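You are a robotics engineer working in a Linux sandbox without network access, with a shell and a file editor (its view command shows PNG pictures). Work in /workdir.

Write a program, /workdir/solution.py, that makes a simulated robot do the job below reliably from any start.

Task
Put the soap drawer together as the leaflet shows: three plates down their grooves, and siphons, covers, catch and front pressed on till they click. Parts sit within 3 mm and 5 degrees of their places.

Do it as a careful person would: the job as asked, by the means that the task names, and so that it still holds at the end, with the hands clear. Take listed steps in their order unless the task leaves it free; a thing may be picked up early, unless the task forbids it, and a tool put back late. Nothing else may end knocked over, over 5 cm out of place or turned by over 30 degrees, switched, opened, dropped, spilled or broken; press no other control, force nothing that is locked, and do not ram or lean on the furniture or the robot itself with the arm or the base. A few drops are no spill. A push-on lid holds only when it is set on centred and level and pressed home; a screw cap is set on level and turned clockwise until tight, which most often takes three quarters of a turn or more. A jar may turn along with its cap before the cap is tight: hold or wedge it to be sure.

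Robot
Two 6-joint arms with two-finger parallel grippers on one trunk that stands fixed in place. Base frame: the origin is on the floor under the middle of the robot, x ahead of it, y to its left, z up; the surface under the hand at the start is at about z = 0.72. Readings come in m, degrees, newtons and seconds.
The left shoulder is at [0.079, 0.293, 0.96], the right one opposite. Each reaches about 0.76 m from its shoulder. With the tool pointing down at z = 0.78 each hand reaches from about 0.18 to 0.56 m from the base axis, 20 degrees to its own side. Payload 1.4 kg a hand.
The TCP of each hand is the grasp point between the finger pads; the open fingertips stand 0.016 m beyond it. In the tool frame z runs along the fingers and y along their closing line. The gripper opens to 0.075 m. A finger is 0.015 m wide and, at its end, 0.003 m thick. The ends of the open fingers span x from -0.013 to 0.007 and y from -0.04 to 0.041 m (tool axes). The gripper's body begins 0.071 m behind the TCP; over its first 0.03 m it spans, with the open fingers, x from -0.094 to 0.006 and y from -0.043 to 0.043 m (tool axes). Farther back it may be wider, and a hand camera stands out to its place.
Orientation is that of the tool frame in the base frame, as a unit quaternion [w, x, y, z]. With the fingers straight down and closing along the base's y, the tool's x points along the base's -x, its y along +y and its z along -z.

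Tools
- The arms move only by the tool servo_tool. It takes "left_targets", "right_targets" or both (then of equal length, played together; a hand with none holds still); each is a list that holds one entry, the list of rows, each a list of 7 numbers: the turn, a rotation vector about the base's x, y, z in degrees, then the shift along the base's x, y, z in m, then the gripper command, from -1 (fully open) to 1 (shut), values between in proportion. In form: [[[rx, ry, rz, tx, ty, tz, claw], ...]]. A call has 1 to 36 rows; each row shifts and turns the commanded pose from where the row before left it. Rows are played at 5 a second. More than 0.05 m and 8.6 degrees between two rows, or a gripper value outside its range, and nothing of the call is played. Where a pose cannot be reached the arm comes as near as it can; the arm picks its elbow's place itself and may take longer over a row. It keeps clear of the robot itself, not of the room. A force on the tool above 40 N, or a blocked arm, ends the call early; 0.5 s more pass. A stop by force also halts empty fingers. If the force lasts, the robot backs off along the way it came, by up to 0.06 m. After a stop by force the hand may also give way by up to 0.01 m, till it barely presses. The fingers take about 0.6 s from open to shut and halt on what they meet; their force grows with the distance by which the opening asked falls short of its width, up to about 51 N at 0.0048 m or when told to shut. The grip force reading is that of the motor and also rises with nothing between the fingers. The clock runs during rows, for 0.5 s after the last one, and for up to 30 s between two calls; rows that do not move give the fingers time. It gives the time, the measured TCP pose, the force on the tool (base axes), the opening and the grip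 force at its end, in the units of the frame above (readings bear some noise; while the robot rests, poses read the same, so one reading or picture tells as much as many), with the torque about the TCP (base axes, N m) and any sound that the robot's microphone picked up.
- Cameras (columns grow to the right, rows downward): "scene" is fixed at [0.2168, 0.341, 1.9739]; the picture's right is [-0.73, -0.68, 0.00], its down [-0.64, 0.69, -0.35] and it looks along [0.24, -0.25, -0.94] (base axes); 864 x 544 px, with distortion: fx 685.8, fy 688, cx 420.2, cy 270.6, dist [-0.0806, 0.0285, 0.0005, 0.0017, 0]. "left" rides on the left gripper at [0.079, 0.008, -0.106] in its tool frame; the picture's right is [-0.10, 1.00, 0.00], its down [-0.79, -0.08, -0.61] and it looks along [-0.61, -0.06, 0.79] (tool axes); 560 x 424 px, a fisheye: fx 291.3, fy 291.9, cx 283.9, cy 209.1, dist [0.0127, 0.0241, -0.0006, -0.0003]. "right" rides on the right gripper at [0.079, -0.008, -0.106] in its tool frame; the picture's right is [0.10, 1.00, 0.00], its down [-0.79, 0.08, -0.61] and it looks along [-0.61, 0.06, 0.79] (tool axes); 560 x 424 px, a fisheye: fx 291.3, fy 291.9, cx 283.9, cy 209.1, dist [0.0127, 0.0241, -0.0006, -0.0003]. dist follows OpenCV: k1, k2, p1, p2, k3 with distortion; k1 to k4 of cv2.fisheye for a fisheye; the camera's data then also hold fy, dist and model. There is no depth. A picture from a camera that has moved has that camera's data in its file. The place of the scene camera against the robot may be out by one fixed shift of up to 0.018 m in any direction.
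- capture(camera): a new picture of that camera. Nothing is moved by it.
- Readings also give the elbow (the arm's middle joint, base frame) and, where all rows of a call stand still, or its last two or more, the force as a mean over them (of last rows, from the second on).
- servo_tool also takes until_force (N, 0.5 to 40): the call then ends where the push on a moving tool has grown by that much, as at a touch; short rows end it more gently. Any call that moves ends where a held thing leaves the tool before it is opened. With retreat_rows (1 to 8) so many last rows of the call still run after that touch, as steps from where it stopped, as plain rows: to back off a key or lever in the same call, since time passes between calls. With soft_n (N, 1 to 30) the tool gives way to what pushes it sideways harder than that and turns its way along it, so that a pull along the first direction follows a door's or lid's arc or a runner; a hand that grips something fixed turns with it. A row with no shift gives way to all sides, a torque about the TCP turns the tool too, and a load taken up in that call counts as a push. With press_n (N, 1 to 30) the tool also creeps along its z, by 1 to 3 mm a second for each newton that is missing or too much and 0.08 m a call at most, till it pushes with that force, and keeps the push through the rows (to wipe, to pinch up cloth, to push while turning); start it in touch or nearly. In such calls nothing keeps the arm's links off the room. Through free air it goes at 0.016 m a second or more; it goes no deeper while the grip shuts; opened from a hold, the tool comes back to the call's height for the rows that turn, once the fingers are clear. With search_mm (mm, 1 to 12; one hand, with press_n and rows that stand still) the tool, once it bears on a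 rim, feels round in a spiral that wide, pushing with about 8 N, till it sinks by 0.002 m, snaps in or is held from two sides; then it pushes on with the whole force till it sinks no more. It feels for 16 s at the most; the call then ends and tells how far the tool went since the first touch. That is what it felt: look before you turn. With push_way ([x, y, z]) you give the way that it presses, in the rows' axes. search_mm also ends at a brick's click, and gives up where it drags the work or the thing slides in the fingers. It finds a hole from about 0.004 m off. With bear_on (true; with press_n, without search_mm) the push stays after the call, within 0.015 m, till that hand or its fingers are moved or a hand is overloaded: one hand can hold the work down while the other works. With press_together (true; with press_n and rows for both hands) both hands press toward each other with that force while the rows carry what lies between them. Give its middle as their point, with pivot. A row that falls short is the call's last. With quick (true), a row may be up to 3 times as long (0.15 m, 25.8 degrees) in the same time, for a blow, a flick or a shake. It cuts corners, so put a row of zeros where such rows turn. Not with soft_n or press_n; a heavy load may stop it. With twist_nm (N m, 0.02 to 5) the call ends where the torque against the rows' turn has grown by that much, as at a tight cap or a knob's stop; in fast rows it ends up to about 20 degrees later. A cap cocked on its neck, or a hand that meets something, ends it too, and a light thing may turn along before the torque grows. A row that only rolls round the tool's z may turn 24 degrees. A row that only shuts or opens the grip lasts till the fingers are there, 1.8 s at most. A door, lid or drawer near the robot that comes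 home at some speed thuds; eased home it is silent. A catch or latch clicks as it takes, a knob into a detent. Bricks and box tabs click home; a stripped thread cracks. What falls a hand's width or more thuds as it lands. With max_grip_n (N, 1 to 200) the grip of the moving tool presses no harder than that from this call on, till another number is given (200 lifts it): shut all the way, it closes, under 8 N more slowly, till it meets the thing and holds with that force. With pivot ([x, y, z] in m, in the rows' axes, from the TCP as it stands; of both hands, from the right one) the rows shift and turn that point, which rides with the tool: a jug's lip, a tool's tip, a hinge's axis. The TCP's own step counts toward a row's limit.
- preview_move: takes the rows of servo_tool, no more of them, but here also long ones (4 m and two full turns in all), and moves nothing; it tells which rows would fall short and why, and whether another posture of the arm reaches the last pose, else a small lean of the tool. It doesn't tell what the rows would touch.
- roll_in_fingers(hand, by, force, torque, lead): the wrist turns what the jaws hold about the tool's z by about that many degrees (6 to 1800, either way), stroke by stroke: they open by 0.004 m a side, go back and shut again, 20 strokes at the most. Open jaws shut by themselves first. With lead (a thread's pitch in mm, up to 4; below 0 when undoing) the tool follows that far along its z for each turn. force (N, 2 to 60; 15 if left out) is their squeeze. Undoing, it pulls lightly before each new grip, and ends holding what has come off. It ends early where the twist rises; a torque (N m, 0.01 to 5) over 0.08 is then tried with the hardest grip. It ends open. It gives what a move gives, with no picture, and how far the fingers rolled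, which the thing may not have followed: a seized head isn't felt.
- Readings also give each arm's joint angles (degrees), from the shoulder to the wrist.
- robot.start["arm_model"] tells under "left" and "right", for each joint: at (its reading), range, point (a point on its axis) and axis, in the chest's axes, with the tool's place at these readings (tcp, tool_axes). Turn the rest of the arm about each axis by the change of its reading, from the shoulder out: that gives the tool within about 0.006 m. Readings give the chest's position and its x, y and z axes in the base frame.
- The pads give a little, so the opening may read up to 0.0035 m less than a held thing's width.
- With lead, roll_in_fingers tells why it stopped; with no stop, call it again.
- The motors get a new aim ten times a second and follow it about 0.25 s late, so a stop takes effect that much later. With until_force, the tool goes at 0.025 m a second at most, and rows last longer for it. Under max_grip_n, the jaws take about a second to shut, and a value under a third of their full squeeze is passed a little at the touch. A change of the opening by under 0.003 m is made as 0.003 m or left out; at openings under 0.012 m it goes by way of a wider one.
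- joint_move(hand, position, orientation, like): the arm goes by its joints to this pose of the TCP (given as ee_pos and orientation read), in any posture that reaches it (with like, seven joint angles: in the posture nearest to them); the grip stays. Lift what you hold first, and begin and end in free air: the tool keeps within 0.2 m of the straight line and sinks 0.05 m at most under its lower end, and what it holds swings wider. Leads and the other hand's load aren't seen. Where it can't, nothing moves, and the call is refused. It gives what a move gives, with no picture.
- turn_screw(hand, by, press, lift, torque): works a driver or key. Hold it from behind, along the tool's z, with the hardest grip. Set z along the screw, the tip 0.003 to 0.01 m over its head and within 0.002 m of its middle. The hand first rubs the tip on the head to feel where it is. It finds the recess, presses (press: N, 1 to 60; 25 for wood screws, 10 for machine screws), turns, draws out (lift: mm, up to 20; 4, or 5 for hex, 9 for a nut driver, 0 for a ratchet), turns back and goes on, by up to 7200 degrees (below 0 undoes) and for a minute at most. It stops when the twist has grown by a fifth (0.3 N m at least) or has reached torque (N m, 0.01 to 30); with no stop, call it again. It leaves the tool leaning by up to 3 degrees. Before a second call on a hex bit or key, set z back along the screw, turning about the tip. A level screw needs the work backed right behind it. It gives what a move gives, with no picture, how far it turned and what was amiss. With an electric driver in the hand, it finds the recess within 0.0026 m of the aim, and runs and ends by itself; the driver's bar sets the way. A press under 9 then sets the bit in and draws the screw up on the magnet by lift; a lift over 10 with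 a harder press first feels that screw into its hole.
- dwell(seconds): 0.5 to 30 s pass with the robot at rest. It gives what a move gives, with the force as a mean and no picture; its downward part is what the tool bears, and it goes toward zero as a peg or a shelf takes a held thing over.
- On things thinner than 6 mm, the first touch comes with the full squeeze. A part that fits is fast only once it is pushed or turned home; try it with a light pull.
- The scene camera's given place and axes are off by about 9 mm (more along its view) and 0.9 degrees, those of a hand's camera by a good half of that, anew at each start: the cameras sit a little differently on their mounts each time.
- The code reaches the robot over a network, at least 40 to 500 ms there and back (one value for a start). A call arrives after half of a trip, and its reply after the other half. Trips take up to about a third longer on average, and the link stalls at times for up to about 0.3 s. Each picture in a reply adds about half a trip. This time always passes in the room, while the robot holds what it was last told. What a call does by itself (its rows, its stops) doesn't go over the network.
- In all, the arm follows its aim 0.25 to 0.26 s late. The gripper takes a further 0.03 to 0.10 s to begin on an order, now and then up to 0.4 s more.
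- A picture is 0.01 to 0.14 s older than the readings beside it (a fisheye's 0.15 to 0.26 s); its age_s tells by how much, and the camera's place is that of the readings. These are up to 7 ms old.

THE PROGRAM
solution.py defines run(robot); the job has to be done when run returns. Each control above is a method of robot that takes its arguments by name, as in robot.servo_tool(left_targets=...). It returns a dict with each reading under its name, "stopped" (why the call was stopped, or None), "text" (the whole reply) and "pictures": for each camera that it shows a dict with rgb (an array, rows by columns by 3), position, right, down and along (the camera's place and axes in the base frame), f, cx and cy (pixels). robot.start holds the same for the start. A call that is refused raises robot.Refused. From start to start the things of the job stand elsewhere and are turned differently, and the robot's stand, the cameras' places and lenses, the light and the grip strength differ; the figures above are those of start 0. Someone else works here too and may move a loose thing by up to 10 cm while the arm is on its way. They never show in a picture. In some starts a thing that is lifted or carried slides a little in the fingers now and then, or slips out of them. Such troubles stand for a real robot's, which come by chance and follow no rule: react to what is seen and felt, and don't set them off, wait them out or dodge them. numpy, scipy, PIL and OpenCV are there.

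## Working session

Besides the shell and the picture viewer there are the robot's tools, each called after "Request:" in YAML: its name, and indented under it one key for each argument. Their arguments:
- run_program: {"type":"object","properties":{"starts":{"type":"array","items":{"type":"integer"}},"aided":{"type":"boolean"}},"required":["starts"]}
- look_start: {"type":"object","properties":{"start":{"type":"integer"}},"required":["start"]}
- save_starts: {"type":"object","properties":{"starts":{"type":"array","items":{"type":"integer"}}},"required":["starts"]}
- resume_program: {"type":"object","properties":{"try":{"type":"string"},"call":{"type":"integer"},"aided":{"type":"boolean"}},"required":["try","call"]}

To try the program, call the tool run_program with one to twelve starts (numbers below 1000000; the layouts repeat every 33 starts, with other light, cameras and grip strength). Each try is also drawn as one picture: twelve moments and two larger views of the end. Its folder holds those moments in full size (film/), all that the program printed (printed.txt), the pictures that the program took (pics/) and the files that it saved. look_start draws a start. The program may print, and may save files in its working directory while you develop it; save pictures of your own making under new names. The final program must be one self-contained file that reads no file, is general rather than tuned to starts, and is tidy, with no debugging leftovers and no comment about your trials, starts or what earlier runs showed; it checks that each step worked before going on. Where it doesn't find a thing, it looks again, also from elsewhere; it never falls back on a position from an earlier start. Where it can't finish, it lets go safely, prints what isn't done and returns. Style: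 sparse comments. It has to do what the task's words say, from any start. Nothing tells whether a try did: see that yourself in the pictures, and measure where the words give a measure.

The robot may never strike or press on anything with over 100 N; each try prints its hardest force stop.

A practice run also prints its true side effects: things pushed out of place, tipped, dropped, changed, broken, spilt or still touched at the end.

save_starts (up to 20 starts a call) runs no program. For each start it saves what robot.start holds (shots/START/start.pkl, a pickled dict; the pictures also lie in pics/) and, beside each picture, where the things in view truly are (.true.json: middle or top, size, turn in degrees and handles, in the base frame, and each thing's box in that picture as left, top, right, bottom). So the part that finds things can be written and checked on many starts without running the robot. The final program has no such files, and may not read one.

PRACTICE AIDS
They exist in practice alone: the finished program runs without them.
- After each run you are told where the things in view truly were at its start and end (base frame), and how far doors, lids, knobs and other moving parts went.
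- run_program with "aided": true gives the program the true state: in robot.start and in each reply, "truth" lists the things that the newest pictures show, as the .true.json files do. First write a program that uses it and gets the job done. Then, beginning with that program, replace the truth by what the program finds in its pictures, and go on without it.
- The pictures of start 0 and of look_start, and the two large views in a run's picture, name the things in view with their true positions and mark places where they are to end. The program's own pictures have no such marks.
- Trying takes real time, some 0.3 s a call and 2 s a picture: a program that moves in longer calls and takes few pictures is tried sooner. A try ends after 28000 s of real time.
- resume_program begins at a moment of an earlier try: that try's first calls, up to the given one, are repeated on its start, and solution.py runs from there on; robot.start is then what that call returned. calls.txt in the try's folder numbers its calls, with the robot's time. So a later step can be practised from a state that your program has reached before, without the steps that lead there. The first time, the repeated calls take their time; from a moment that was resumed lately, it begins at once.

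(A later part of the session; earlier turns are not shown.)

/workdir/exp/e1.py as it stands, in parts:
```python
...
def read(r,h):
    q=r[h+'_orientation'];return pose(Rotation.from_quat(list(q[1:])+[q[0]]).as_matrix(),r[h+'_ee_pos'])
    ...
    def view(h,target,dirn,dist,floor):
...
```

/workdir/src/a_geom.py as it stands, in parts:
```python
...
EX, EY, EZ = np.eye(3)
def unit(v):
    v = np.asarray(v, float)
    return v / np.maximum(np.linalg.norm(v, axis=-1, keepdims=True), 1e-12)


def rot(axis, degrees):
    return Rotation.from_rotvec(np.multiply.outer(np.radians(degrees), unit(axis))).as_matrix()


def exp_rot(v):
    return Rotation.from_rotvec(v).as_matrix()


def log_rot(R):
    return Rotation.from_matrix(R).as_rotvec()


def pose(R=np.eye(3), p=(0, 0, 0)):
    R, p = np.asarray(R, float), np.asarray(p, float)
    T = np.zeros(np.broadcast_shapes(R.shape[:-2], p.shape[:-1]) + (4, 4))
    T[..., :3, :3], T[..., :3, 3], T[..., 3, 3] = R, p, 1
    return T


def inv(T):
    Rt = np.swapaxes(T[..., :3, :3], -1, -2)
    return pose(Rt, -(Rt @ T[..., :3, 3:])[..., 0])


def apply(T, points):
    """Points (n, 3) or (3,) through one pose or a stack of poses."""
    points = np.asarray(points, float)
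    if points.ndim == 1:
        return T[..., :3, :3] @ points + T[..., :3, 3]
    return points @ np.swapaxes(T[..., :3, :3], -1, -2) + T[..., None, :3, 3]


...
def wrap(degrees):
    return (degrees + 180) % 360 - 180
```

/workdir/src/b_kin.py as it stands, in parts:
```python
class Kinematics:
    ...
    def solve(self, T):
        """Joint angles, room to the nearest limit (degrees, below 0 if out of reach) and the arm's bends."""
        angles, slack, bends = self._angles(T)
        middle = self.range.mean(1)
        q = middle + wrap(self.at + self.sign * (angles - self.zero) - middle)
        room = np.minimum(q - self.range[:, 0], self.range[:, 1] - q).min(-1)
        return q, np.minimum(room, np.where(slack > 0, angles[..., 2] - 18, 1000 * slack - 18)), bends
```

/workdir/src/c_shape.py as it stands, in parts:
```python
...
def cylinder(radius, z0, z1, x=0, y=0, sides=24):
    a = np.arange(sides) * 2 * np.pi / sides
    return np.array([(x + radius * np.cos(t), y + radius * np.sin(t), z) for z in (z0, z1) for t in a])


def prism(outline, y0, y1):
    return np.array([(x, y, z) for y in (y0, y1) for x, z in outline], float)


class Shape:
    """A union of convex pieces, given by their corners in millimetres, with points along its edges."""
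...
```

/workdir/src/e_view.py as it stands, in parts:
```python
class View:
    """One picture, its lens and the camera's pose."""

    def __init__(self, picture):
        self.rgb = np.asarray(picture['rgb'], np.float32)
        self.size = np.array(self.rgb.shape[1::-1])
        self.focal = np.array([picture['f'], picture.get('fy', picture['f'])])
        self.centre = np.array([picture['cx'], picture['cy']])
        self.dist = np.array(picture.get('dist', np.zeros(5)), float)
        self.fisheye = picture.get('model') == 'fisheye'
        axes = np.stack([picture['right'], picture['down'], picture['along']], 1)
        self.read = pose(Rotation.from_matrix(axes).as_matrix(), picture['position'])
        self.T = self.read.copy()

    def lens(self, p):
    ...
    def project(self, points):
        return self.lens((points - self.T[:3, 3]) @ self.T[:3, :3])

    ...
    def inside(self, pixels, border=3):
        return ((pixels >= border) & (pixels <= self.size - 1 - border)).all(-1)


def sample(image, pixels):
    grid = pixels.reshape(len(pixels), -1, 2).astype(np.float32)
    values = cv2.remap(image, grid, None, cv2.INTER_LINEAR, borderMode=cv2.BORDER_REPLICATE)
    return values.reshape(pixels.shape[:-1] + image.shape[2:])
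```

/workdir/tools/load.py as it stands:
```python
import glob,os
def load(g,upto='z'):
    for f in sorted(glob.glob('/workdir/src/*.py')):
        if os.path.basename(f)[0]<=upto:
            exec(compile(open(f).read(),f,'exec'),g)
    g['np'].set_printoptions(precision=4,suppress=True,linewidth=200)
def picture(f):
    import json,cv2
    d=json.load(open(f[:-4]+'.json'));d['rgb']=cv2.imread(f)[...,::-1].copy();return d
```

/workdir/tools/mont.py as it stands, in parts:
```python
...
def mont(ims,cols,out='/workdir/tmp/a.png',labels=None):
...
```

View /workdir/tmp/a.png

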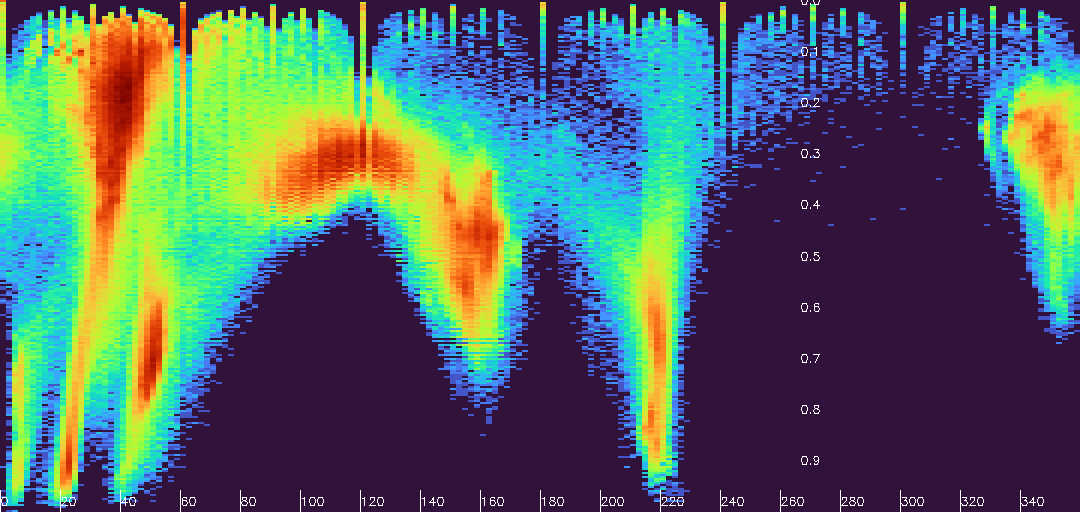

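```bash
cd /workdir && cat > src/f_fit.py <<'EOF'
# Hue, its half range, lowest and highest saturation, lowest and highest brightness.
COLOURS = {
    'red': (3, 10, 0.52, 1.2, 25, 300), 'orange': (22, 8, 0.62, 1.2, 25, 300), 'yellow': (49, 11, 0.48, 1.2, 35, 300),
    'teal': (167, 14, 0.30, 1.2, 18, 300), 'blue': (218, 16, 0.38, 1.2, 20, 300), 'pink': (340, 20, 0.15, 0.60, 45, 300),
    'green': (125, 28, 0.18, 0.60, 12, 190), 'white': (0, 200, -1, 0.25, 65, 300), 'grey': (0, 200, -1, 0.18, 30, 200),
    'black': (0, 200, -1, 0.30, -50, 70), 'wood': (32, 9, 0.30, 0.70, 35, 300)}


def likeness(rgb, colour):
    """How well colours (0 to 255) match a named one, from 0 to 1."""
    hue, spread, s0, s1, v0, v1 = COLOURS[colour]
    hsv = cv2.cvtColor(np.ascontiguousarray(rgb, np.float32).reshape(-1, 1, 3), cv2.COLOR_RGB2HSV).reshape(rgb.shape)
    h, s, v = np.moveaxis(hsv, -1, 0)
    margins = (spread - np.abs(wrap(h - hue))) / 8, (s - s0) / 0.12, (s1 - s) / 0.12, (v - v0) / 16, (v1 - v) / 30
    return np.clip(np.min(margins, axis=0) + 0.5, 0, 1)


class Body:
    def __init__(self, name, shape, colour, T=None):
        self.name, self.shape, self.colour, self.T = name, shape, colour, T

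    def hit(self, origin, rays):
        return self.shape.hit(apply(inv(self.T), origin), rays @ self.T[:3, :3])

    @property
    def middle(self):
        return apply(self.T, self.shape.middle)


class Edges:
    """The edge points of a body that a view should show, and where the picture has them."""

    def __init__(self, view, body, others=(), most=600):
        self.view, self.body = view, body
        shape, R, eye = body.shape, body.T[:3, :3], view.T[:3, 3]
        points = apply(body.T, shape.points)
        facing = np.einsum('nkj,nj->nk', shape.faces @ R.T, unit(eye - points))
        contour = facing.prod(1) < 0
        sharp = (shape.faces[:, 0] * shape.faces[:, 1]).sum(1) < 0.8
        index = np.flatnonzero((contour | (sharp & (facing.min(1) > 0.15))) & view.inside(view.project(points)))
        index = index[::len(index) // (2 * most) + 1]
        rays = points[index] + 2e-4 * shape.faces[index].sum(1) @ R.T - eye
        for other in [body] + [o for o in others if o is not body]:
            clear = other.hit(eye, rays) > 1 - (0 if other is body else 0.002 / np.linalg.norm(rays, axis=1))
            index, rays = index[clear], rays[clear]
        self.index, points = index, points[index]
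        self.weight = np.zeros(len(index))
        if not len(index):
            return
        pixels = view.project(points)
        tangent = unit(view.project(points + 1e-4 * shape.along[index] @ R.T) - pixels)
        self.normal = tangent[:, ::-1] * [-1, 1] * np.where(facing[index, :1] > facing[index, 1:], 1, -1)
        self.outline = contour[index] & np.isinf(body.hit(eye, view.rays(pixels + 1.5 * self.normal)))
        height = np.where(facing[index] > 0, shape.faces[index] @ R[2], 0)
        upper = (height[:, 0] - height[:, 1]) * np.sign(facing[index, 0] - facing[index, 1])
        self.lit = np.where(np.abs(upper) > 0.7, np.sign(upper), 0)

    def search(self, reach):
        """Looks along each normal, which points away from the face seen best, for the likeliest edge."""
        if not len(self.index):
            return self
        pixels = self.view.project(apply(self.body.T, self.body.shape.points[self.index]))
        offsets = np.arange(-reach - 2, reach + 2.1, 0.5)
        grid = pixels[:, None] + offsets[:, None] * self.normal[:, None]
        side = (self.normal[:, ::-1] * [-1, 1])[:, None]
        rgb = sum(sample(self.view.rgb, grid + s * side) for s in (-1, 0, 1)) / 3
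        like = likeness(rgb, self.body.colour)
        inner, outer = np.maximum(like[:, :-8], like[:, 2:-6]), like[:, 8:]
        step = rgb[:, 2:-4] - rgb[:, 4:-2]
        size = np.linalg.norm(step, axis=2)
        before, here, after = size[:, :-2], size[:, 1:-1], size[:, 2:]
        strength = here ** 2 / (here ** 2 + (6 + 0.12 * rgb[:, 4:-4].max(2)) ** 2)
        shading = np.where(step[:, 1:-1].sum(2) * self.lit[:, None] < 0, 0.1, np.where(self.lit, 0.8, 0.4)[:, None])
        merit = strength * np.where(self.outline[:, None], inner * (1 - 0.8 * outer), shading * np.minimum(inner, outer))
        merit *= (here >= before) & (here > after)
        best = np.arange(len(pixels)), (merit * np.exp(-0.7 * (offsets[4:-4] / reach) ** 2)).argmax(1)
        fraction = (after[best] - before[best]) / np.maximum(2 * (2 * here[best] - before[best] - after[best]), 1e-6)
        self.found = pixels + self.normal * (offsets[4:-4][best[1]] + 0.5 * np.clip(fraction, -1, 1))[:, None]
        self.weight = merit[best]
        return self

    def residuals(self):
        """Misses in pixels, the points, and how each miss changes as its point moves."""
        points = apply(self.body.T, self.body.shape.points[self.index])
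        miss = ((self.view.project(points + 1e-5 * np.eye(4, 3)[:, None]) - self.found) * self.normal).sum(-1)
        return miss[3], points, (miss[:3] - miss[3]).T / 1e-5
EOF
cat > tools/calib.py <<'EOF'
import sys,json,glob,pickle; sys.path.insert(0,'/workdir/tools')
from load import *; load(globals(),'f'); from mont import *
def draw(view,bodies,scale=2,box_=None,others=None):
    im=cv2.resize(np.clip(view.rgb[...,::-1],0,255).astype(np.uint8),None,fx=scale,fy=scale,interpolation=cv2.INTER_CUBIC)
    for b in bodies:
        e=Edges(view,b,others or bodies,most=3000)
        if not len(e.index): continue
        e.search(2);r,p,_=e.residuals()
        for uv,w,m in zip(view.project(p),e.weight,r):
            cv2.circle(im,tuple(((uv+.5)*scale*16-8).astype(int)),10,(0,255,0) if w>.15 and abs(m)<.7 else (255,0,255),-1,cv2.LINE_AA,4)
    if box_ is not None:
        x,y,r=[int(a*scale) for a in box_];im=cv2.copyMakeBorder(im,r,r,r,r,0)[y:y+2*r,x:x+2*r]
    return im
def fit_view(v,bodies,reaches,dof=6):
    for reach in reaches:
        E=[e.search(reach) for e in (Edges(v,b,bodies) for b in bodies) if len(e.index)]
        for it in range(4):
            H=np.diag([1/.02**2]*3+[1/.004**2]*3)*reach;g=np.zeros(6)
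            for e in E:
                r,p,d=e.residuals();J=-np.c_[np.cross(p-v.T[:3,3],d),d]
                w=e.weight/(1+(r/(reach/4))**2)**2/reach
                H+=J.T@(J*w[:,None]);g+=J.T@(w*r)
            x=-np.linalg.solve(H,g);v.T=pose(exp_rot(x[:3])@v.T[:3,:3],v.T[:3,3]+x[3:])
    return sum(((np.abs(e.residuals()[0])<1)&(e.weight>.15)).sum() for e in E)/max(1,sum(len(e.index) for e in E))
def coarse(v,bodies):
    best=None;pts=[];L=[]
    for b in bodies:
        e=Edges(v,b,bodies)
        if not len(e.index) or not e.outline.any(): continue
        p=apply(b.T,b.shape.points[e.index])[e.outline][::3];uv=v.project(p);n=e.normal[e.outline][::3]
        pts.append((v.rays(uv-3*n)@v.T[:3,:3],v.rays(uv+3*n)@v.T[:3,:3],cv2.GaussianBlur(likeness(v.rgb,b.colour),(0,0),2)))
    G=np.radians(np.array(list(itertools.product(np.arange(-8,8.1,1),np.arange(-8,8.1,1),np.arange(-6,6.1,2)))))
    R=exp_rot(G)
    s=sum((sample(L,v.lens(a@R))-sample(L,v.lens(b@R))).sum(1) for a,b,L in pts)
    v.T=v.T@pose(R[s.argmax()])
def bundle(views,make,P,free,reaches,lens=False,prior=3.):
    """make(P)-> {name:(pieces,colour,T)}"""
    for reach in reaches:
        M=make(P);B={k:Body(k,Shape(m[0],8 if k=='board' else 1.2),m[1],m[2]) for k,m in M.items()}
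        cw=lambda m:apply(m[2],np.vstack(m[0])/1000)
        dC={k:[] for k in B}
        for f in free:
            M2=make({**P,f:P[f]+.01})
            for k in B: dC[k].append((cw(M2[k])-cw(M[k]))/.01)
        dC={k:np.array(a) for k,a in dC.items()}
        E=[(i,e.search(reach)) for i,v in enumerate(views) for bs in [[b for k,b in B.items() if k in getattr(v,'names',B)]] for e in (Edges(v,b,bs,most=3000) for b in bs) if len(e.index)]
        n=len(free);N=n+6*len(views)+6;rows=[]
        for i,e in E:
            r,p,d=e.residuals();v=e.view;rw=e.body.shape.rows[e.index];D=dC[e.body.name]
            dp=D[:,rw[:,0].astype(int)]*(1-rw[:,2:3])+D[:,rw[:,1].astype(int)]*rw[:,2:3]
            u=v.project(p)-v.centre;t2=((u/v.focal)**2).sum(1)
            Jl=np.c_[u*e.normal/v.focal,e.normal,(u*e.normal).sum(1)*t2*.01,e.outline*1.]*([lens]*5+[0])
            J=np.c_[np.einsum('fnj,nj->nf',dp,d),-np.cross(p-v.T[:3,3],d),-d,Jl]
            rows.append((np.r_[np.arange(n),n+6*i+np.arange(6),N-6+np.arange(6)],J,r,e.weight))
        x=np.zeros(N)
        for it in range(6):
            H=np.diag([1/prior**2]*n+([1/.05**2]*3+[1/.02**2]*3)*len(views)+[.1]*6);g=np.zeros(N)
            for ix,J,r,w0 in rows:
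                w=w0/(1+((r+J@x[ix])/(reach/3))**2)**2
                H[np.ix_(ix,ix)]+=J.T@(J*w[:,None]);g[ix]+=J.T@(w*r)
            x=-np.linalg.solve(H,g)
        for f,d in zip(free,x): P[f]+=d
        for i,v in enumerate(views):
            d=x[n+6*i:n+6*i+6];v.T=pose(exp_rot(d[:3])@v.T[:3,:3],v.T[:3,3]+d[3:])
            v.focal=v.focal+x[-6:-4];v.centre=v.centre+x[-4:-2];v.dist[0]+=x[-2]*.01
        sd=np.sqrt(np.diag(np.linalg.inv(H)))
        rr=np.concatenate([(r+J@x[ix])[w>.3] for ix,J,r,w in rows]);print('reach',reach,'median',np.median(abs(rr)).round(3),len(rr),views[0].focal,views[0].centre,views[0].dist[0])
    print(', '.join(f'{f}={P[f]:.2f}'+(f'(±{s:.1f})' if s>.25 else '') for f,s in zip(free,sd)))
    M=make(P);return {k:Body(k,Shape(m[0],8 if k=='board' else 1.2),m[1],m[2]) for k,m in M.items()}
EOF
cat > tools/m1.py <<'EOF'
from calib import *
P=dict(dx=538.,L=95.,W=66.,H=50.,w=2.5,my=-10.,cx=0.,fl=2.5,g0=-32.,g1=20.,g2=70.,gi=2.,go=5.,gd=5.,gh=48.,gc=4.,gt=1.,p0=-27.,p1=66.,py=-37.5,pr=5.,ph=42.,
 ry=42.,rw=8.5,rt=2.,rd=8.,rn=2.,rh=46.,bw=15.,bd=19.,bh=36.,ty=27.,tx=106.,tt=3.,tw=5.,th=50.,
 pw=35.,pt=1.5,pH=46.,tabw=15.,tabt=2.5,pT=64.,
 cw=27.5,cl=46.,c0=6.,c1=8.5,sw=25.,sw2=23.,sl=43.,fx=3.,ft=2.,fw=12.,fh=25.,
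 sr=9.,sr2=8.,sf=13.,f0=36.,f1=39.,sh=57.,kx=7.5,ky=9.5,k0=20.,k1=31.,kt=3.,
 Fw=76.,Fh=68.,Ft=8.,hw=35.,h0=8.,h1=18.,hd=12.,Cy=42.,Co=12.,Ci=3.,Cd=9.,Ct=2.5,C0=0.,C1=44.,Cw=3.,
 bx=160.,by=330.,bz=8.,Rw=36.,Ri=2.,Ro=7.,Rh=10.,pegr=4.,pegh=14.,pegx=570.,pegy=240.)
pos=dict(gate=(507,-100),divider=(507,-212),comb=(565,-155),pink=(477,185),yellow=(477,273),siphon=(570,190),catch=(470,342),front=(446,-155),rack0=(508,-100),rack1=(508,-212),rack2=(565,-155))
for k,(x,y) in pos.items(): P[k+'_x']=x*1.;P[k+'_y']=y*1.
for k in ('gate','divider','comb'): P[k+'_t']=0.
def shapes(P):
    globals().update(P)
    D=[box(-L,L,-W,W,0,fl),box(-L,L,-W,-W+w,0,H),box(-L,L,W-w,W,0,H),box(-L,-L+w,-W,W,0,H),box(L-w,L,-W,W,0,H),box(-L,L,my-w/2,my+w/2,0,H),box(cx-w/2,cx+w/2,-W,my,0,H)]
    for g in (g0,g1,g2):
        for s in (-1,1):
            for y in (my+w/2,W-w-gd): D.append(prism([(g+s*gi,0),(g+s*go,0),(g+s*go,gh),(g+s*(go-gt),gh),(g+s*gi,gh-gc)],y,y+gd))
    D+=[cylinder(pr,0,ph,p,py) for p in (p0,p1)]
    for y in (-ry,ry): D+=[box(-L-rd,-L-rd+rt,y-rw,y+rw,0,rh),box(-L-rd,-L,y-rn,y+rn,0,rh)]
    D+=[box(L,L+bd,ty-bw,ty+bw,0,bh),box(tx-tt,tx+tt,ty-tw,ty+tw,0,th)]
    plate=[box(-pt,pt,-pw,pw,0,pH),box(-tabt,tabt,-tabw,tabw,pH,pT)]
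    cover=[box(-cl,cl,-cw,cw,c0,c1),box(fx-ft,fx+ft,-fw,fw,c0,fh),box(-sl,sl,-sw,-sw2,0,c0),box(-sl,sl,sw2,sw,0,c0)]
    siphon=[cylinder(sr,0,f0),cylinder(sf,f0,f1),cylinder(sr2,f1,sh)]
    catch=[prism([(-kx,0),(kx,0),(kx,k1),(kx-kt,k1),(-kx,k0)],-ky,ky)]
    front=[box(-Ft/2,Ft/2,-Fw,Fw,0,Fh),box(-Ft/2-hd,-Ft/2,-hw,hw,h0,h1)]
    for y in (-Cy,Cy):
        for s in (-1,1): front+=[box(Ft/2,Ft/2+Cd,y+s*Co,y+s*(Co-Cw),C0,C1),box(Ft/2+Cd-Ct,Ft/2+Cd,y+s*Co,y+s*Ci,C0,C1)]
    rack=[box(-Ro,-Ri,-Rw,Rw,0,Rh),box(Ri,Ro,-Rw,Rw,0,Rh)]
    return dict(drawer=D,plate=plate,cover=cover,siphon=siphon,catch=catch,front=front,rack=rack,board=[box(-bx,bx,-by,by,-.3,0)],peg=[cylinder(pegr,0,pegh)])
def make(P):
    S=shapes(P)
    at=lambda k:pose(rot(EY,P.get(k+'_t',0)),(P[k+'_x']/1e3,P[k+'_y']/1e3,.728))
    M=dict(drawer=(S['drawer'],'white',pose(p=(P['dx']/1e3,.05,.728))),board=(S['board'],'green',pose(p=(.58,.05,.728))),peg=(S['peg'],'wood',pose(p=(P['pegx']/1e3,P['pegy']/1e3,.728))))
    for k,s,c in (('gate','plate','blue'),('divider','plate','grey'),('comb','plate','orange'),('pink','cover','pink'),('yellow','cover','yellow'),('siphon','siphon','blue'),('catch','catch','red'),('front','front','teal'),('rack0','rack','wood'),('rack1','rack','wood'),('rack2','rack','wood')): M[k]=(S[s],c,at(k))
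    return M
if __name__=='__main__':
    B=[Body(k,Shape(m[0],8 if k=='board' else 2),m[1],m[2]) for k,m in make(P).items()]
    fs=sorted(glob.glob('/workdir/runs/003_start3/pics/*.png'))[3:]
    V=[];ims=[]
    for f in fs:
        if '071' in f: continue
        v=View(picture(f));v.name=f.split('/')[-1][:-4]
        coarse(v,B);s=fit_view(v,B,[12,10,8,6,4,3,2]);v.s=s;V.append(v)
        print(v.name,round(s,2),end='; ')
    pickle.dump({v.name:v.T for v in V},open('/workdir/tmp/poses.pkl','wb'))
    mont([draw(v,B,1.5)[:380] for v in V if v.name[:3] in('004','007','016','032','077','095')],2)
EOF
cd tools && time python3 m1.py
```

```text
004_left 0.17; 007_left 0.18; 009_left 0.39; 011_left 0.3; 014_left 0.37; 016_left 0.23; 018_left 0.3; 021_left 0.42; 023_left 0.48; 025_left 0.68; 027_left 0.43; 030_left 0.35; 032_left 0.51; 034_left 0.32; 036_left 0.32; 039_left 0.25; 041_left 0.28; 044_left 0.56; 046_left 0.28; 048_left 0.34; 051_left 0.22; 053_left 0.35; 055_left 0.42; 057_left 0.38; 060_left 0.22; 062_left 0.22; 064_left 0.55; 067_left 0.38; 069_left 0.42; 075_right 0.39; 077_right 0.39; 079_right 0.39; 081_right 0.31; 084_right 0.46; 086_right 0.45; 088_right 0.47; 090_right 0.31; 093_right 0.4; 095_right 0.24; 098_right 0.36; 100_right 0.47; 102_right 0.42; 104_right 0.47; 
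real	0m21.141s
user	0m30.348s
sys	0m1.864s
```

View /workdir/tmp/a.png

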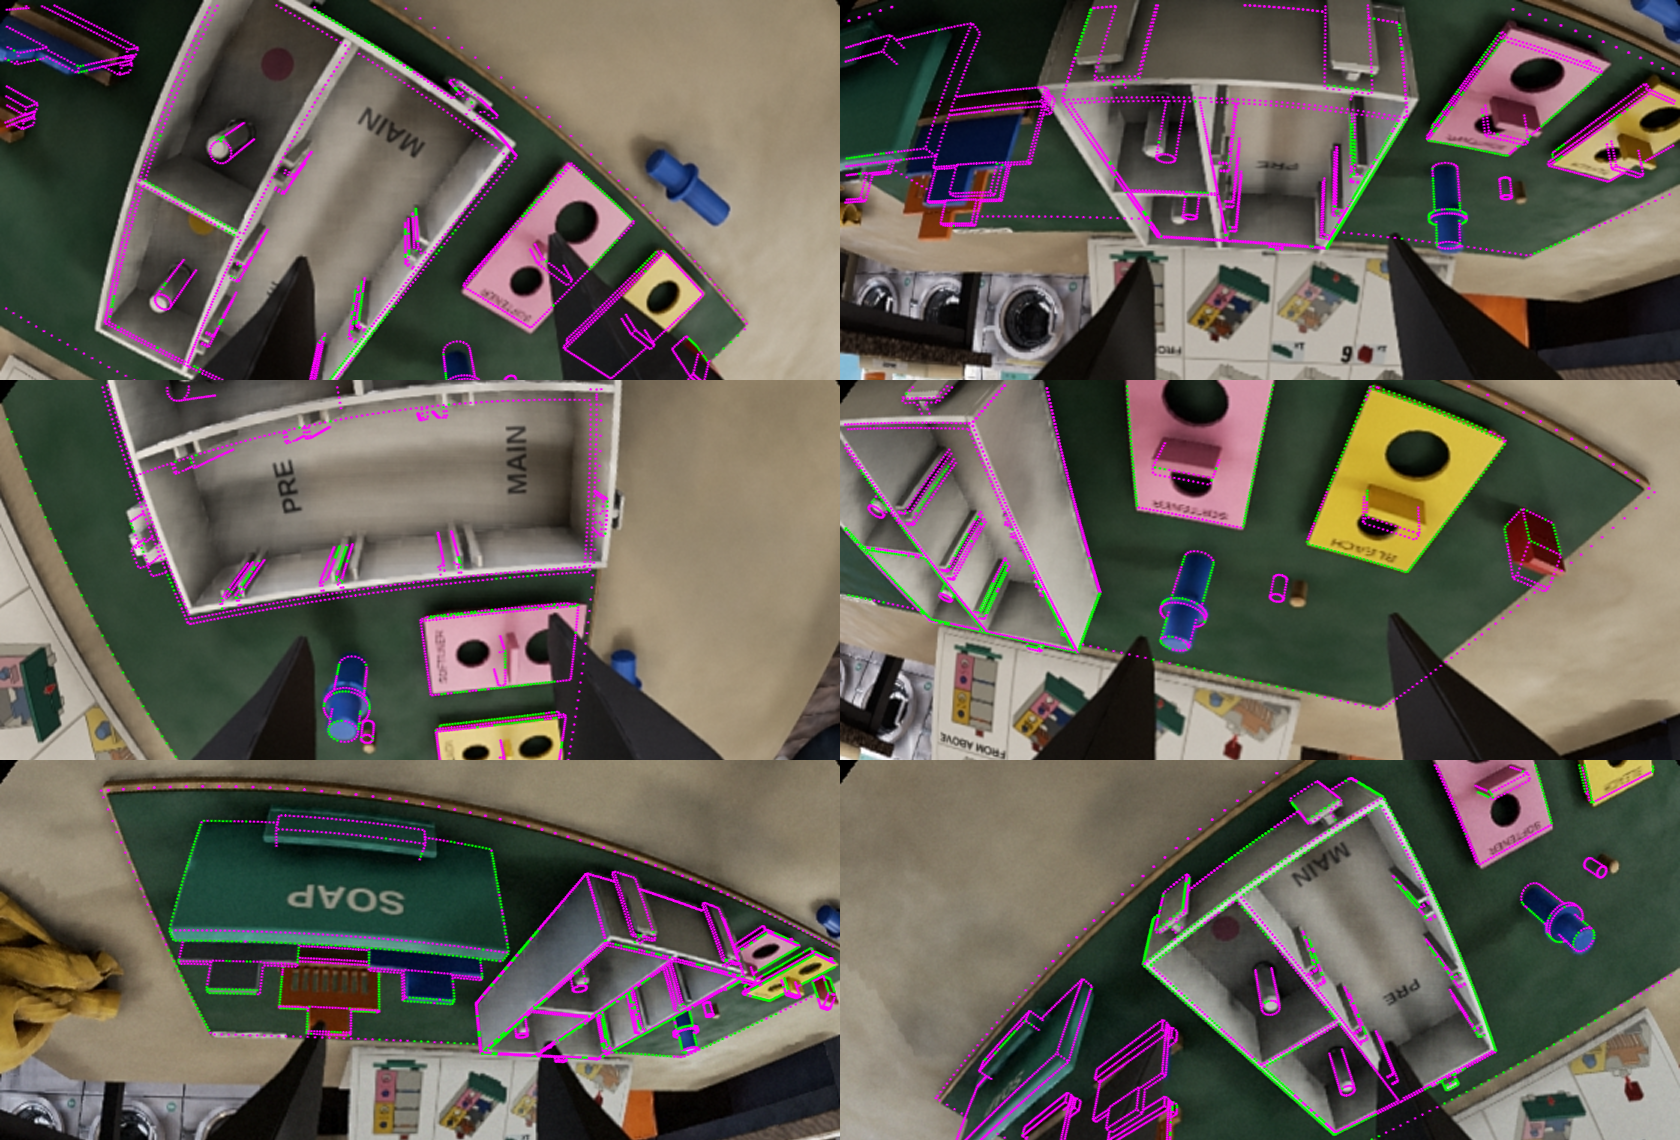

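```bash
cd /workdir && cat > tmp/t4.py <<'EOF'
import sys,json; sys.path.insert(0,'/workdir/tools')
from load import *; load(globals()); from mont import *
import glob
fs=[f'shots/{s}/pics/000_{c}.png' for s in range(0,33,3) for c in ('scene','left','right')]+sorted(glob.glob('/workdir/runs/003_start3/pics/*.png'))[3::5]
for f in fs:
    im=cv2.GaussianBlur(cv2.imread(f)[...,::-1].astype(np.float32),(0,0),1.5);h,s,v=np.moveaxis(cv2.cvtColor(im,cv2.COLOR_RGB2HSV),-1,0)
    g=(h>75)&(h<150)&(s>.2)&(s<.6)&(v>25)
    G=np.median(im[g],0)
    near=cv2.morphologyEx(g.astype(np.uint8),cv2.MORPH_CLOSE,np.ones((101,101)))>0
    w=near&(s<.3)&(v>150)&(h>15)&(h<200)
    W=np.median(im[w],0) if w.any() else np.ones(3)
    print(f[-22:],g.sum(),G.round(),(G/G[1]).round(2),W.round(),(W/W[1]).round(2),(G/W/G[1]*W[1]).round(2))
EOF
python3 tmp/t4.py
```

```text
s/0/pics/000_scene.png 31296 [70. 91. 62.] [0.77 1.   0.68] [211. 195. 175.] [1.08 1.   0.9 ] [0.71 1.   0.76]
ts/0/pics/000_left.png 20278 [65. 85. 62.] [0.76 1.   0.73] [190. 176. 162.] [1.08 1.   0.92] [0.71 1.   0.8 ]
s/0/pics/000_right.png 14762 [59. 80. 57.] [0.73 1.   0.71] [204. 192. 172.] [1.07 1.   0.9 ] [0.69 1.   0.79]
s/3/pics/000_scene.png 43675 [52. 76. 57.] [0.69 1.   0.75] [171. 168. 159.] [1.02 1.   0.94] [0.68 1.   0.8 ]
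ts/3/pics/000_left.png 7207 [52. 74. 55.] [0.71 1.   0.75] [172. 164. 153.] [1.05 1.   0.93] [0.68 1.   0.8 ]
s/3/pics/000_right.png 5867 [45. 64. 49.] [0.7  1.   0.76] [162. 162. 154.] [1.   1.   0.95] [0.7 1.  0.8]
s/6/pics/000_scene.png 23444 [74. 90. 58.] [0.81 1.   0.64] [209. 185. 156.] [1.13 1.   0.84] [0.72 1.   0.76]
ts/6/pics/000_left.png 7927 [62. 85. 58.] [0.73 1.   0.68] [171. 161. 138.] [1.06 1.   0.86] [0.69 1.   0.79]
s/6/pics/000_right.png 5448 [51. 80. 55.] [0.63 1.   0.69] [176. 171. 156.] [1.03 1.   0.91] [0.61 1.   0.75]
s/9/pics/000_scene.png 30648 [45. 65. 46.] [0.68 1.   0.7 ] [169. 166. 153.] [1.02 1.   0.92] [0.67 1.   0.75]
ts/9/pics/000_left.png 4273 [37. 54. 36.] [0.68 1.   0.67] [160. 160. 151.] [1.   1.   0.94] [0.69 1.   0.71]
s/9/pics/000_right.png 5571 [44. 64. 43.] [0.69 1.   0.67] [180. 173. 147.] [1.04 1.   0.85] [0.67 1.   0.79]
/12/pics/000_scene.png 56401 [51. 65. 41.] [0.79 1.   0.63] [187. 167. 141.] [1.12 1.   0.85] [0.7  1.   0.74]
s/12/pics/000_left.png 16552 [50. 67. 42.] [0.75 1.   0.63] [176. 163. 137.] [1.08 1.   0.84] [0.69 1.   0.74]
/12/pics/000_right.png 19691 [44. 61. 43.] [0.71 1.   0.69] [182. 168. 146.] [1.09 1.   0.87] [0.66 1.   0.8 ]
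/15/pics/000_scene.png 40877 [55. 77. 52.] [0.71 1.   0.67] [177. 169. 150.] [1.05 1.   0.89] [0.68 1.   0.76]
s/15/pics/000_left.png 5093 [53. 70. 49.] [0.75 1.   0.7 ] [172. 166. 146.] [1.04 1.   0.88] [0.72 1.   0.79]
/15/pics/000_right.png 6361 [35. 48. 33.] [0.73 1.   0.69] [161. 160. 142.] [1.01 1.   0.89] [0.72 1.   0.78]
/18/pics/000_scene.png 42496 [47. 65. 44.] [0.73 1.   0.68] [170. 160. 145.] [1.06 1.   0.9 ] [0.68 1.   0.75]
s/18/pics/000_left.png 20530 [49. 66. 43.] [0.74 1.   0.65] [181. 169. 149.] [1.07 1.   0.88] [0.7  1.   0.73]
/18/pics/000_right.png 3859 [36. 52. 37.] [0.69 1.   0.7 ] [166. 155. 128.] [1.07 1.   0.83] [0.64 1.   0.84]
/21/pics/000_scene.png 33319 [58. 79. 52.] [0.74 1.   0.67] [187. 176. 155.] [1.06 1.   0.88] [0.69 1.   0.75]
s/21/pics/000_left.png 21223 [49. 68. 45.] [0.72 1.   0.67] [170. 161. 144.] [1.05 1.   0.89] [0.69 1.   0.75]
/21/pics/000_right.png 6332 [53. 72. 50.] [0.74 1.   0.7 ] [162. 155. 141.] [1.04 1.   0.91] [0.71 1.   0.77]
/24/pics/000_scene.png 30045 [51. 75. 54.] [0.68 1.   0.71] [166. 165. 153.] [1.01 1.   0.93] [0.68 1.   0.77]
s/24/pics/000_left.png 3837 [57. 79. 54.] [0.72 1.   0.69] [188. 188. 172.] [1.   1.   0.92] [0.72 1.   0.75]
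/24/pics/000_right.png 12530 [65. 89. 63.] [0.73 1.   0.71] [200. 196. 181.] [1.02 1.   0.92] [0.71 1.   0.77]
/27/pics/000_scene.png 34355 [55. 77. 54.] [0.72 1.   0.7 ] [182. 174. 158.] [1.05 1.   0.91] [0.69 1.   0.78]
s/27/pics/000_left.png 6659 [54. 74. 53.] [0.72 1.   0.71] [190. 184. 166.] [1.03 1.   0.9 ] [0.7  1.   0.79]
/27/pics/000_right.png 14650 [44. 63. 43.] [0.7  1.   0.69] [188. 181. 161.] [1.04 1.   0.89] [0.67 1.   0.78]
/30/pics/000_scene.png 28119 [50. 71. 49.] [0.7 1.  0.7] [181. 177. 162.] [1.03 1.   0.92] [0.68 1.   0.76]
s/30/pics/000_left.png 6929 [63. 87. 63.] [0.72 1.   0.73] [196. 193. 179.] [1.02 1.   0.93] [0.71 1.   0.78]
/30/pics/000_right.png 7540 [45. 65. 47.] [0.7  1.   0.73] [183. 181. 164.] [1.01 1.   0.91] [0.69 1.   0.8 ]
art3/pics/004_left.png 39592 [43. 61. 45.] [0.69 1.   0.73] [173. 168. 159.] [1.03 1.   0.94] [0.67 1.   0.78]
art3/pics/016_left.png 31248 [49. 69. 51.] [0.72 1.   0.74] [181. 174. 162.] [1.04 1.   0.93] [0.69 1.   0.8 ]
art3/pics/027_left.png 15480 [40. 60. 46.] [0.68 1.   0.77] [166. 160. 149.] [1.04 1.   0.93] [0.65 1.   0.82]
art3/pics/039_left.png 29602 [42. 60. 45.] [0.69 1.   0.74] [167. 162. 152.] [1.03 1.   0.93] [0.67 1.   0.79]
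art3/pics/051_left.png 60867 [50. 72. 54.] [0.7  1.   0.74] [171. 155. 134.] [1.1  1.   0.87] [0.63 1.   0.86]
art3/pics/062_left.png 20360 [40. 57. 41.] [0.71 1.   0.73] [172. 157. 142.] [1.09 1.   0.9 ] [0.65 1.   0.81]
rt3/pics/075_right.png 41237 [35. 55. 40.] [0.65 1.   0.73] [168. 168. 163.] [1.   1.   0.97] [0.65 1.   0.75]
rt3/pics/086_right.png 13140 [40. 60. 44.] [0.67 1.   0.74] [169. 169. 162.] [1.   1.   0.96] [0.67 1.   0.77]
rt3/pics/098_right.png 22188 [39. 58. 43.] [0.67 1.   0.75] [173. 168. 151.] [1.03 1.   0.89] [0.66 1.   0.84]
```

```bash
cd /workdir && python3 - <<'EOF'
s=open('src/e_view.py').read()
s=s.replace("""class View:
""",'''def balanced(rgb):
    """The picture with its colour cast and exposure evened out by the green of the board."""
    rgb = np.asarray(rgb, np.float32)
    small = cv2.resize(rgb, None, fx=0.25, fy=0.25, interpolation=cv2.INTER_AREA)
    h, s, v = np.moveaxis(cv2.cvtColor(small, cv2.COLOR_RGB2HSV), -1, 0)
    green = (h > 70) & (h < 150) & (s > 0.2) & (s < 0.5) & (v > 20)
    if green.sum() < 60:
        return rgb
    tint = np.median(small[green] / small[green][:, 1:2], axis=0)
    gain = np.clip(np.array([0.68, 1, 0.78]) / tint, 0.8, 1.3) * np.clip(75 / np.percentile(v[green], 75), 0.75, 1.4)
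    return rgb * gain.astype(np.float32)


class View:
''',1).replace("self.rgb = np.asarray(picture['rgb'], np.float32)","self.rgb = balanced(picture['rgb'])")
open('src/e_view.py','w').write(s)
s=open('src/f_fit.py').read()
s=s.replace("'teal': (167, 14, 0.30","'teal': (170, 14, 0.33").replace("'green': (125, 28, 0.18","'green': (135, 23, 0.16").replace("'pink': (340, 20","'pink': (335, 22").replace("'red': (3, 10","'red': (1, 11").replace("'wood': (32, 9, 0.30","'wood': (32, 12, 0.28").replace("'white': (0, 200, -1, 0.25, 65","'white': (0, 200, -1, 0.17, 55")
open('src/f_fit.py','w').write(s)
s=open('tools/calib.py').read()
s=s.replace("H=np.diag([1/.02**2]*3+[1/.004**2]*3)*reach;","H=np.diag([1/.03**2]*3+[1/.01**2]*3);").replace("w=e.weight/(1+(r/(reach/4))**2)**2/reach","w=e.weight/(1+(r/(reach/2))**2)**2/reach*np.where(e.outline,1,.1 if reach>6 else 1)")
open('tools/calib.py','w').write(s)
s=open('tools/m1.py').read()
s=s.replace("[12,10,8,6,4,3,2]","[25,25,20,16,12,10,8,6,4,3,2]").replace("pegy=240","pegy=250").replace("pegh=14","pegh=14").replace("fx=3.","fx=-1.").replace("hw=35.,h0=8.,h1=18.","hw=40.,h0=6.,h1=20.")
open('tools/m1.py','w').write(s)
EOF
cd tools && export OMP_NUM_THREADS=1 OPENBLAS_NUM_THREADS=1 && time python3 m1.py
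```

```text
004_left 0.32; 007_left 0.4; 009_left 0.43; 011_left 0.51; 014_left 0.39; 016_left 0.46; 018_left 0.42; 021_left 0.44; 023_left 0.49; 025_left 0.7; 027_left 0.47; 030_left 0.38; 032_left 0.54; 034_left 0.36; 036_left 0.54; 039_left 0.28; 041_left 0.3; 044_left 0.59; 046_left 0.29; 048_left 0.58; 051_left 0.24; 053_left 0.37; 055_left 0.45; 057_left 0.43; 060_left 0.51; 062_left 0.24; 064_left 0.61; 067_left 0.46; 069_left 0.45; 075_right 0.45; 077_right 0.47; 079_right 0.43; 081_right 0.33; 084_right 0.52; 086_right 0.52; 088_right 0.52; 090_right 0.44; 093_right 0.41; 095_right 0.34; 098_right 0.4; 100_right 0.53; 102_right 0.47; 104_right 0.54; 
real	0m28.251s
user	0m27.265s
sys	0m0.841s
```

View /workdir/tmp/a.png

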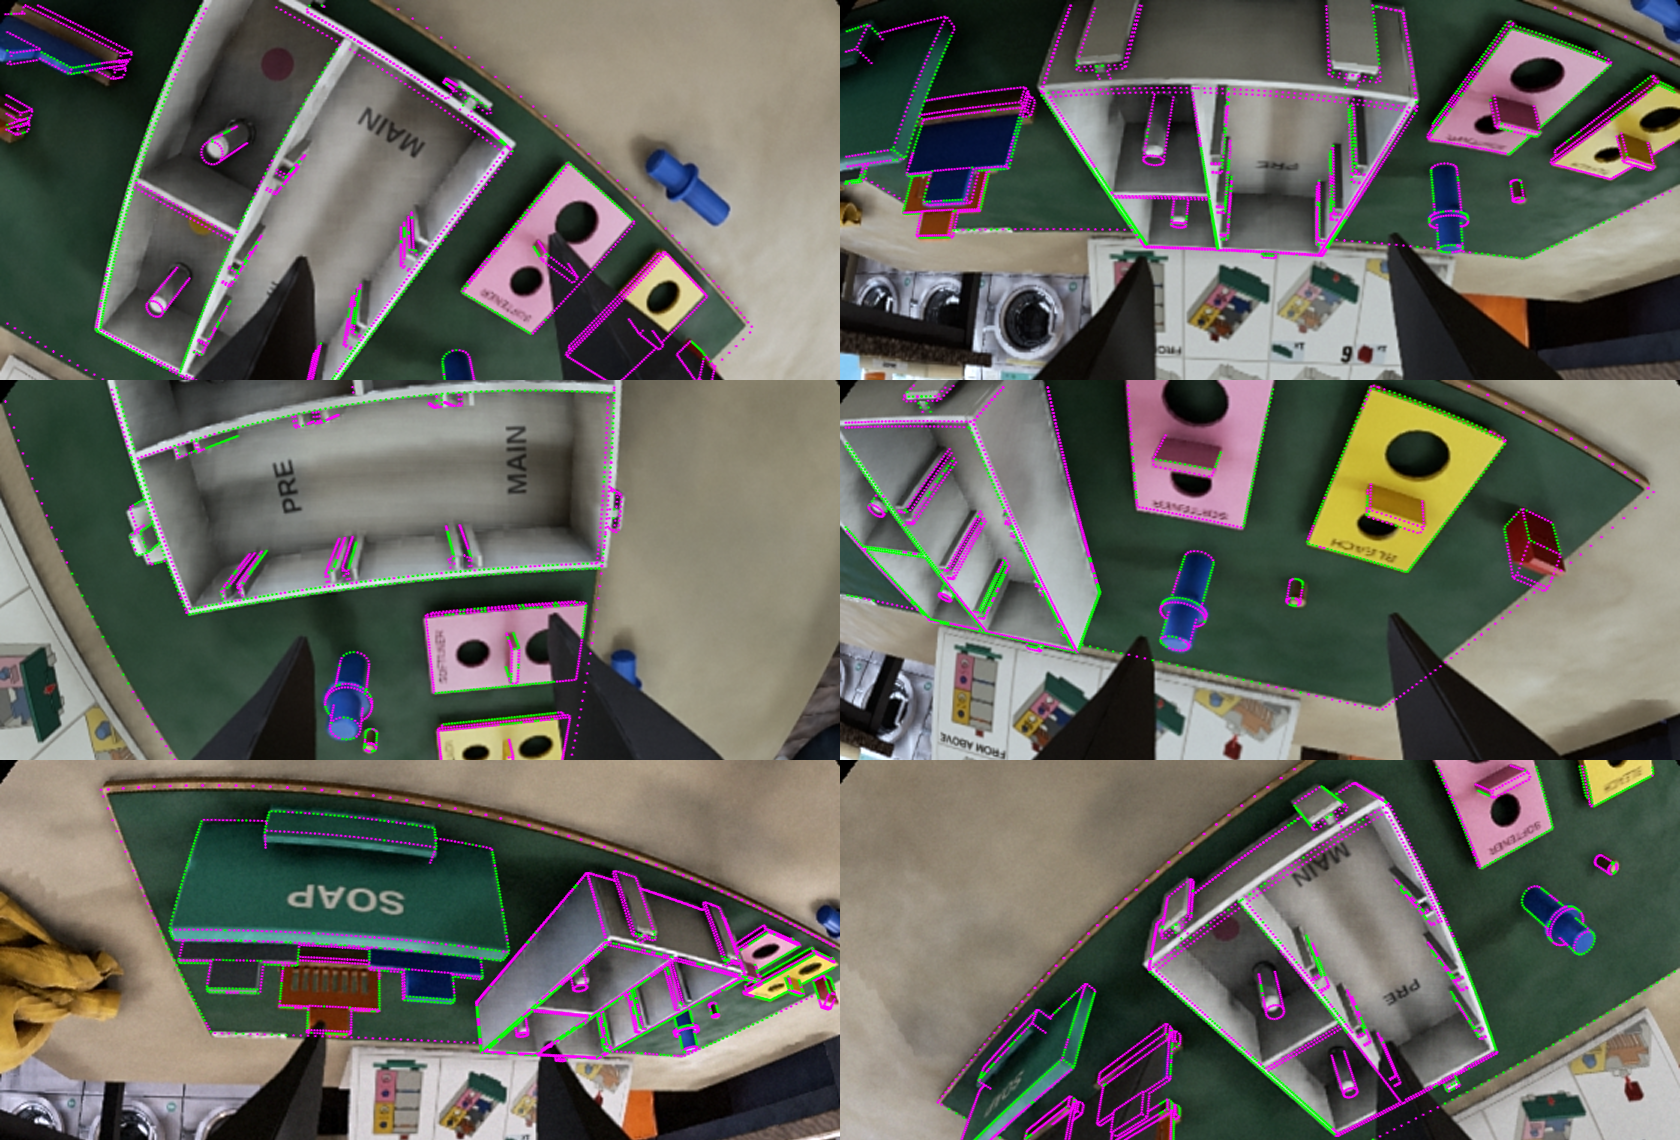

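```bash
cd /workdir/tools && sed -i '1i import os\nos.environ["OMP_NUM_THREADS"]=os.environ["OPENBLAS_NUM_THREADS"]="1"' load.py && cat > m2.py <<'EOF'
from m1 import *
T=pickle.load(open('/workdir/tmp/poses.pkl','rb'));V=[]
for k,t in T.items():
    v=View(picture(f'/workdir/runs/003_start3/pics/{k}.png'));v.T=t;v.name=k;V.append(v)
P.update(L=96.,dx=537.,catch_y=343.,catch_x=468.)
posp=[k for k in P if k[-2:] in('_x','_y','_t')]
bundle(V,make,P,['L','dx','bx','by','c1','pH']+posp,[5,4,4,3])
fixed={'W','fl','bz','sw2','Cw','C0','gt'}
free=[k for k in P if k not in fixed]
B=bundle(V,make,P,free,[4,3,3,3,2,2,2],prior=1.)
B=bundle(V,make,P,free,[2,2,1.5],prior=1.,lens=True)
pickle.dump((P,{v.name:v.T for v in V},(V[0].focal,V[0].centre,V[0].dist)),open('/workdir/tmp/b1.pkl','wb'))
mont([draw(v,list(B.values()),3)[:560,x:x+850] for v in V for k,x in(('004',150),('007',350),('016',230),('027',250),('046',450),('095',550)) if v.name[:3]==k],2)
for v in V[::3]:
    print(v.name,((v.T[:3,3]-v.read[:3,3])*1e3).round(1),np.degrees(log_rot(v.read[:3,:3].T@v.T[:3,:3])).round(1))
EOF
time python3 m2.py
```

```text
reach 5 median 0.576 109431 [291.3 291.9] [283.9 209.1] 0.0127
reach 4 median 0.544 108297 [291.3 291.9] [283.9 209.1] 0.0127
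reach 4 median 0.54 108294 [291.3 291.9] [283.9 209.1] 0.0127
reach 3 median 0.507 105236 [291.3 291.9] [283.9 209.1] 0.0127
L=95.37, dx=533.77, bx=158.89, by=329.99, c1=9.52, pH=45.09, gate_x=507.05, gate_y=-100.87, divider_x=507.23, divider_y=-213.74, comb_x=564.49, comb_y=-156.34, pink_x=475.74, pink_y=186.49, yellow_x=475.64, yellow_y=275.69, siphon_x=569.82, siphon_y=191.50, catch_x=468.78, catch_y=345.41, front_x=445.20, front_y=-156.21, rack0_x=508.29, rack0_y=-102.64, rack1_x=508.62, rack1_y=-211.63, rack2_x=564.63, rack2_y=-153.97, gate_t=-1.99, divider_t=-2.14, comb_t=0.02
reach 4 median 0.231 108290 [291.3 291.9] [283.9 209.1] 0.0127
reach 3 median 0.196 106450 [291.3 291.9] [283.9 209.1] 0.0127
reach 3 median 0.19 106631 [291.3 291.9] [283.9 209.1] 0.0127
reach 3 median 0.19 106646 [291.3 291.9] [283.9 209.1] 0.0127
reach 2 median 0.175 103761 [291.3 291.9] [283.9 209.1] 0.0127
reach 2 median 0.173 103593 [291.3 291.9] [283.9 209.1] 0.0127
reach 2 median 0.174 103615 [291.3 291.9] [283.9 209.1] 0.0127
dx=535.66, L=94.87, H=47.39, w=3.16, my=-9.53, cx=0.01, g0=-33.93, g1=17.99, g2=69.97, gi=1.86, go=5.58, gd=4.94, gh=45.67, gc=2.87, p0=-26.45, p1=66.43, py=-36.95, pr=5.11, ph=36.20, ry=41.94, rw=8.14, rt=3.10, rd=7.06, rn=3.30, rh=42.31, bw=13.98, bd=19.92, bh=35.46, ty=26.99, tx=105.88, tt=3.28, tw=5.04, th=48.39, pw=34.92, pt=1.71, pH=43.67, tabw=13.61, tabt=2.26, pT=63.02, cw=27.39, cl=45.93, c0=6.35, c1=8.56, sw=24.49, sl=44.98, fx=-1.48, ft=2.33, fw=12.65, fh=24.26, sr=8.60, sr2=8.56, sf=13.25, f0=34.44, f1=34.65, sh=55.28, kx=7.30, ky=9.35, k0=20.90, k1=21.98, kt=6.74(±1.0), Fw=75.27, Fh=66.56, Ft=9.19, hw=39.84, h0=0.81, h1=22.74, hd=12.18, Cy=41.91, Co=12.03, Ci=3.55, Cd=7.45, Ct=3.02, C1=45.67, bx=156.05, by=325.89, Rw=37.88, Ri=2.30, Ro=8.52, Rh=11.39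, pegr=4.58, pegh=12.93, pegx=570.57, pegy=251.84, gate_x=508.74, gate_y=-99.72, divider_x=508.71, divider_y=-211.51, comb_x=565.76, comb_y=-154.66, pink_x=477.71, pink_y=184.88, yellow_x=477.67, yellow_y=272.76, siphon_x=570.59, siphon_y=189.82, catch_x=470.65, catch_y=341.57, front_x=447.85, front_y=-154.78, rack0_x=508.81, rack0_y=-99.79, rack1_x=508.88, rack1_y=-211.52, rack2_x=565.61, rack2_y=-154.62, gate_t=-1.90, divider_t=-1.90, comb_t=-0.08
reach 2 median 0.172 103621 [291.0965 291.3639] [282.9813 208.82  ] 0.012413081632833112
reach 2 median 0.171 103883 [291.073  291.3285] [282.9601 208.8079] 0.01241171323906487
reach 1.5 median 0.164 102060 [291.1396 291.4079] [282.9778 208.8287] 0.0123692496357769
dx=535.59, L=94.90, H=47.49, w=3.15, my=-9.52, cx=0.01, g0=-33.92, g1=18.00, g2=69.99, gi=1.87, go=5.59, gd=4.95, gh=45.77, gc=2.87, p0=-26.45, p1=66.46, py=-36.94, pr=5.11, ph=36.26, ry=41.95, rw=8.13, rt=3.12, rd=7.07, rn=3.37, rh=42.39, bw=13.98, bd=19.92, bh=35.56, ty=26.98, tx=105.87, tt=3.30, tw=5.05, th=48.55, pw=34.94, pt=1.72, pH=43.80, tabw=13.60, tabt=2.27, pT=63.18, cw=27.40, cl=45.96, c0=6.34, c1=8.60, sw=24.50, sl=45.02, fx=-1.48, ft=2.33, fw=12.64, fh=24.32, sr=8.61, sr2=8.56, sf=13.25, f0=34.57, f1=34.75, sh=55.38, kx=7.31, ky=9.34, k0=21.00, k1=22.09, kt=6.93(±1.0), Fw=75.26, Fh=66.76, Ft=9.19, hw=39.83, h0=0.65, h1=22.83, hd=12.21, Cy=41.95, Co=12.06, Ci=3.58, Cd=7.45, Ct=3.02, C1=45.82, bx=156.18, by=326.12, Rw=37.90, Ri=2.27, Ro=8.55, Rh=11.46, pegr=4.60, pegh=13.01, pegx=570.51, pegy=251.87, gate_x=508.64, gate_y=-99.73, divider_x=508.60, divider_y=-211.56, comb_x=565.71, comb_y=-154.71, pink_x=477.62, pink_y=184.88, yellow_x=477.61, yellow_y=272.81, siphon_x=570.52, siphon_y=189.86, catch_x=470.59, catch_y=341.68, front_x=447.75, front_y=-154.81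, rack0_x=508.70, rack0_y=-99.83, rack1_x=508.74, rack1_y=-211.63, rack2_x=565.56, rack2_y=-154.69, gate_t=-1.89, divider_t=-1.88, comb_t=-0.09
004_left [18.1  8.5 -7.8] [2.6 4.6 1. ]
011_left [17.9 17.6 -2.2] [-0.4  3.1  2.3]
018_left [17.6  2.3 -1.4] [3.2 1.5 0.9]
025_left [15.   1.6 -1.5] [3.9 0.6 0.6]
032_left [17.3 -2.2  1.9] [ 4.   2.4 -0.2]
039_left [-8.9 -2.1 -5. ] [-1.3 -0.2 -3.9]
046_left [  1.8 -16.7  -1. ] [ 0.6  0.7 -4.9]
053_left [19.6 -2.9  0.6] [ 3.9  2.2 -1.3]
060_left [16.2 17.   2.3] [-0.1  2.5  2.1]
067_left [16.1 -8.1  2.7] [ 3.7  1.8 -2.4]
077_right [-10.    0.3  -1.9] [-2.6 -1.1  5.1]
084_right [-2.1 -0.7  5.8] [ 0.9 -0.4  6. ]
090_right [-10.4  -4.5  -2.4] [-3.2 -2.6  3. ]
098_right [-14.4   0.9  -5.9] [-0.2 -1.1  5.6]
104_right [-11.7  -5.7  -4.8] [-3.  -2.   3.3]
real	0m46.113s
user	0m44.684s
sys	0m0.499s
```

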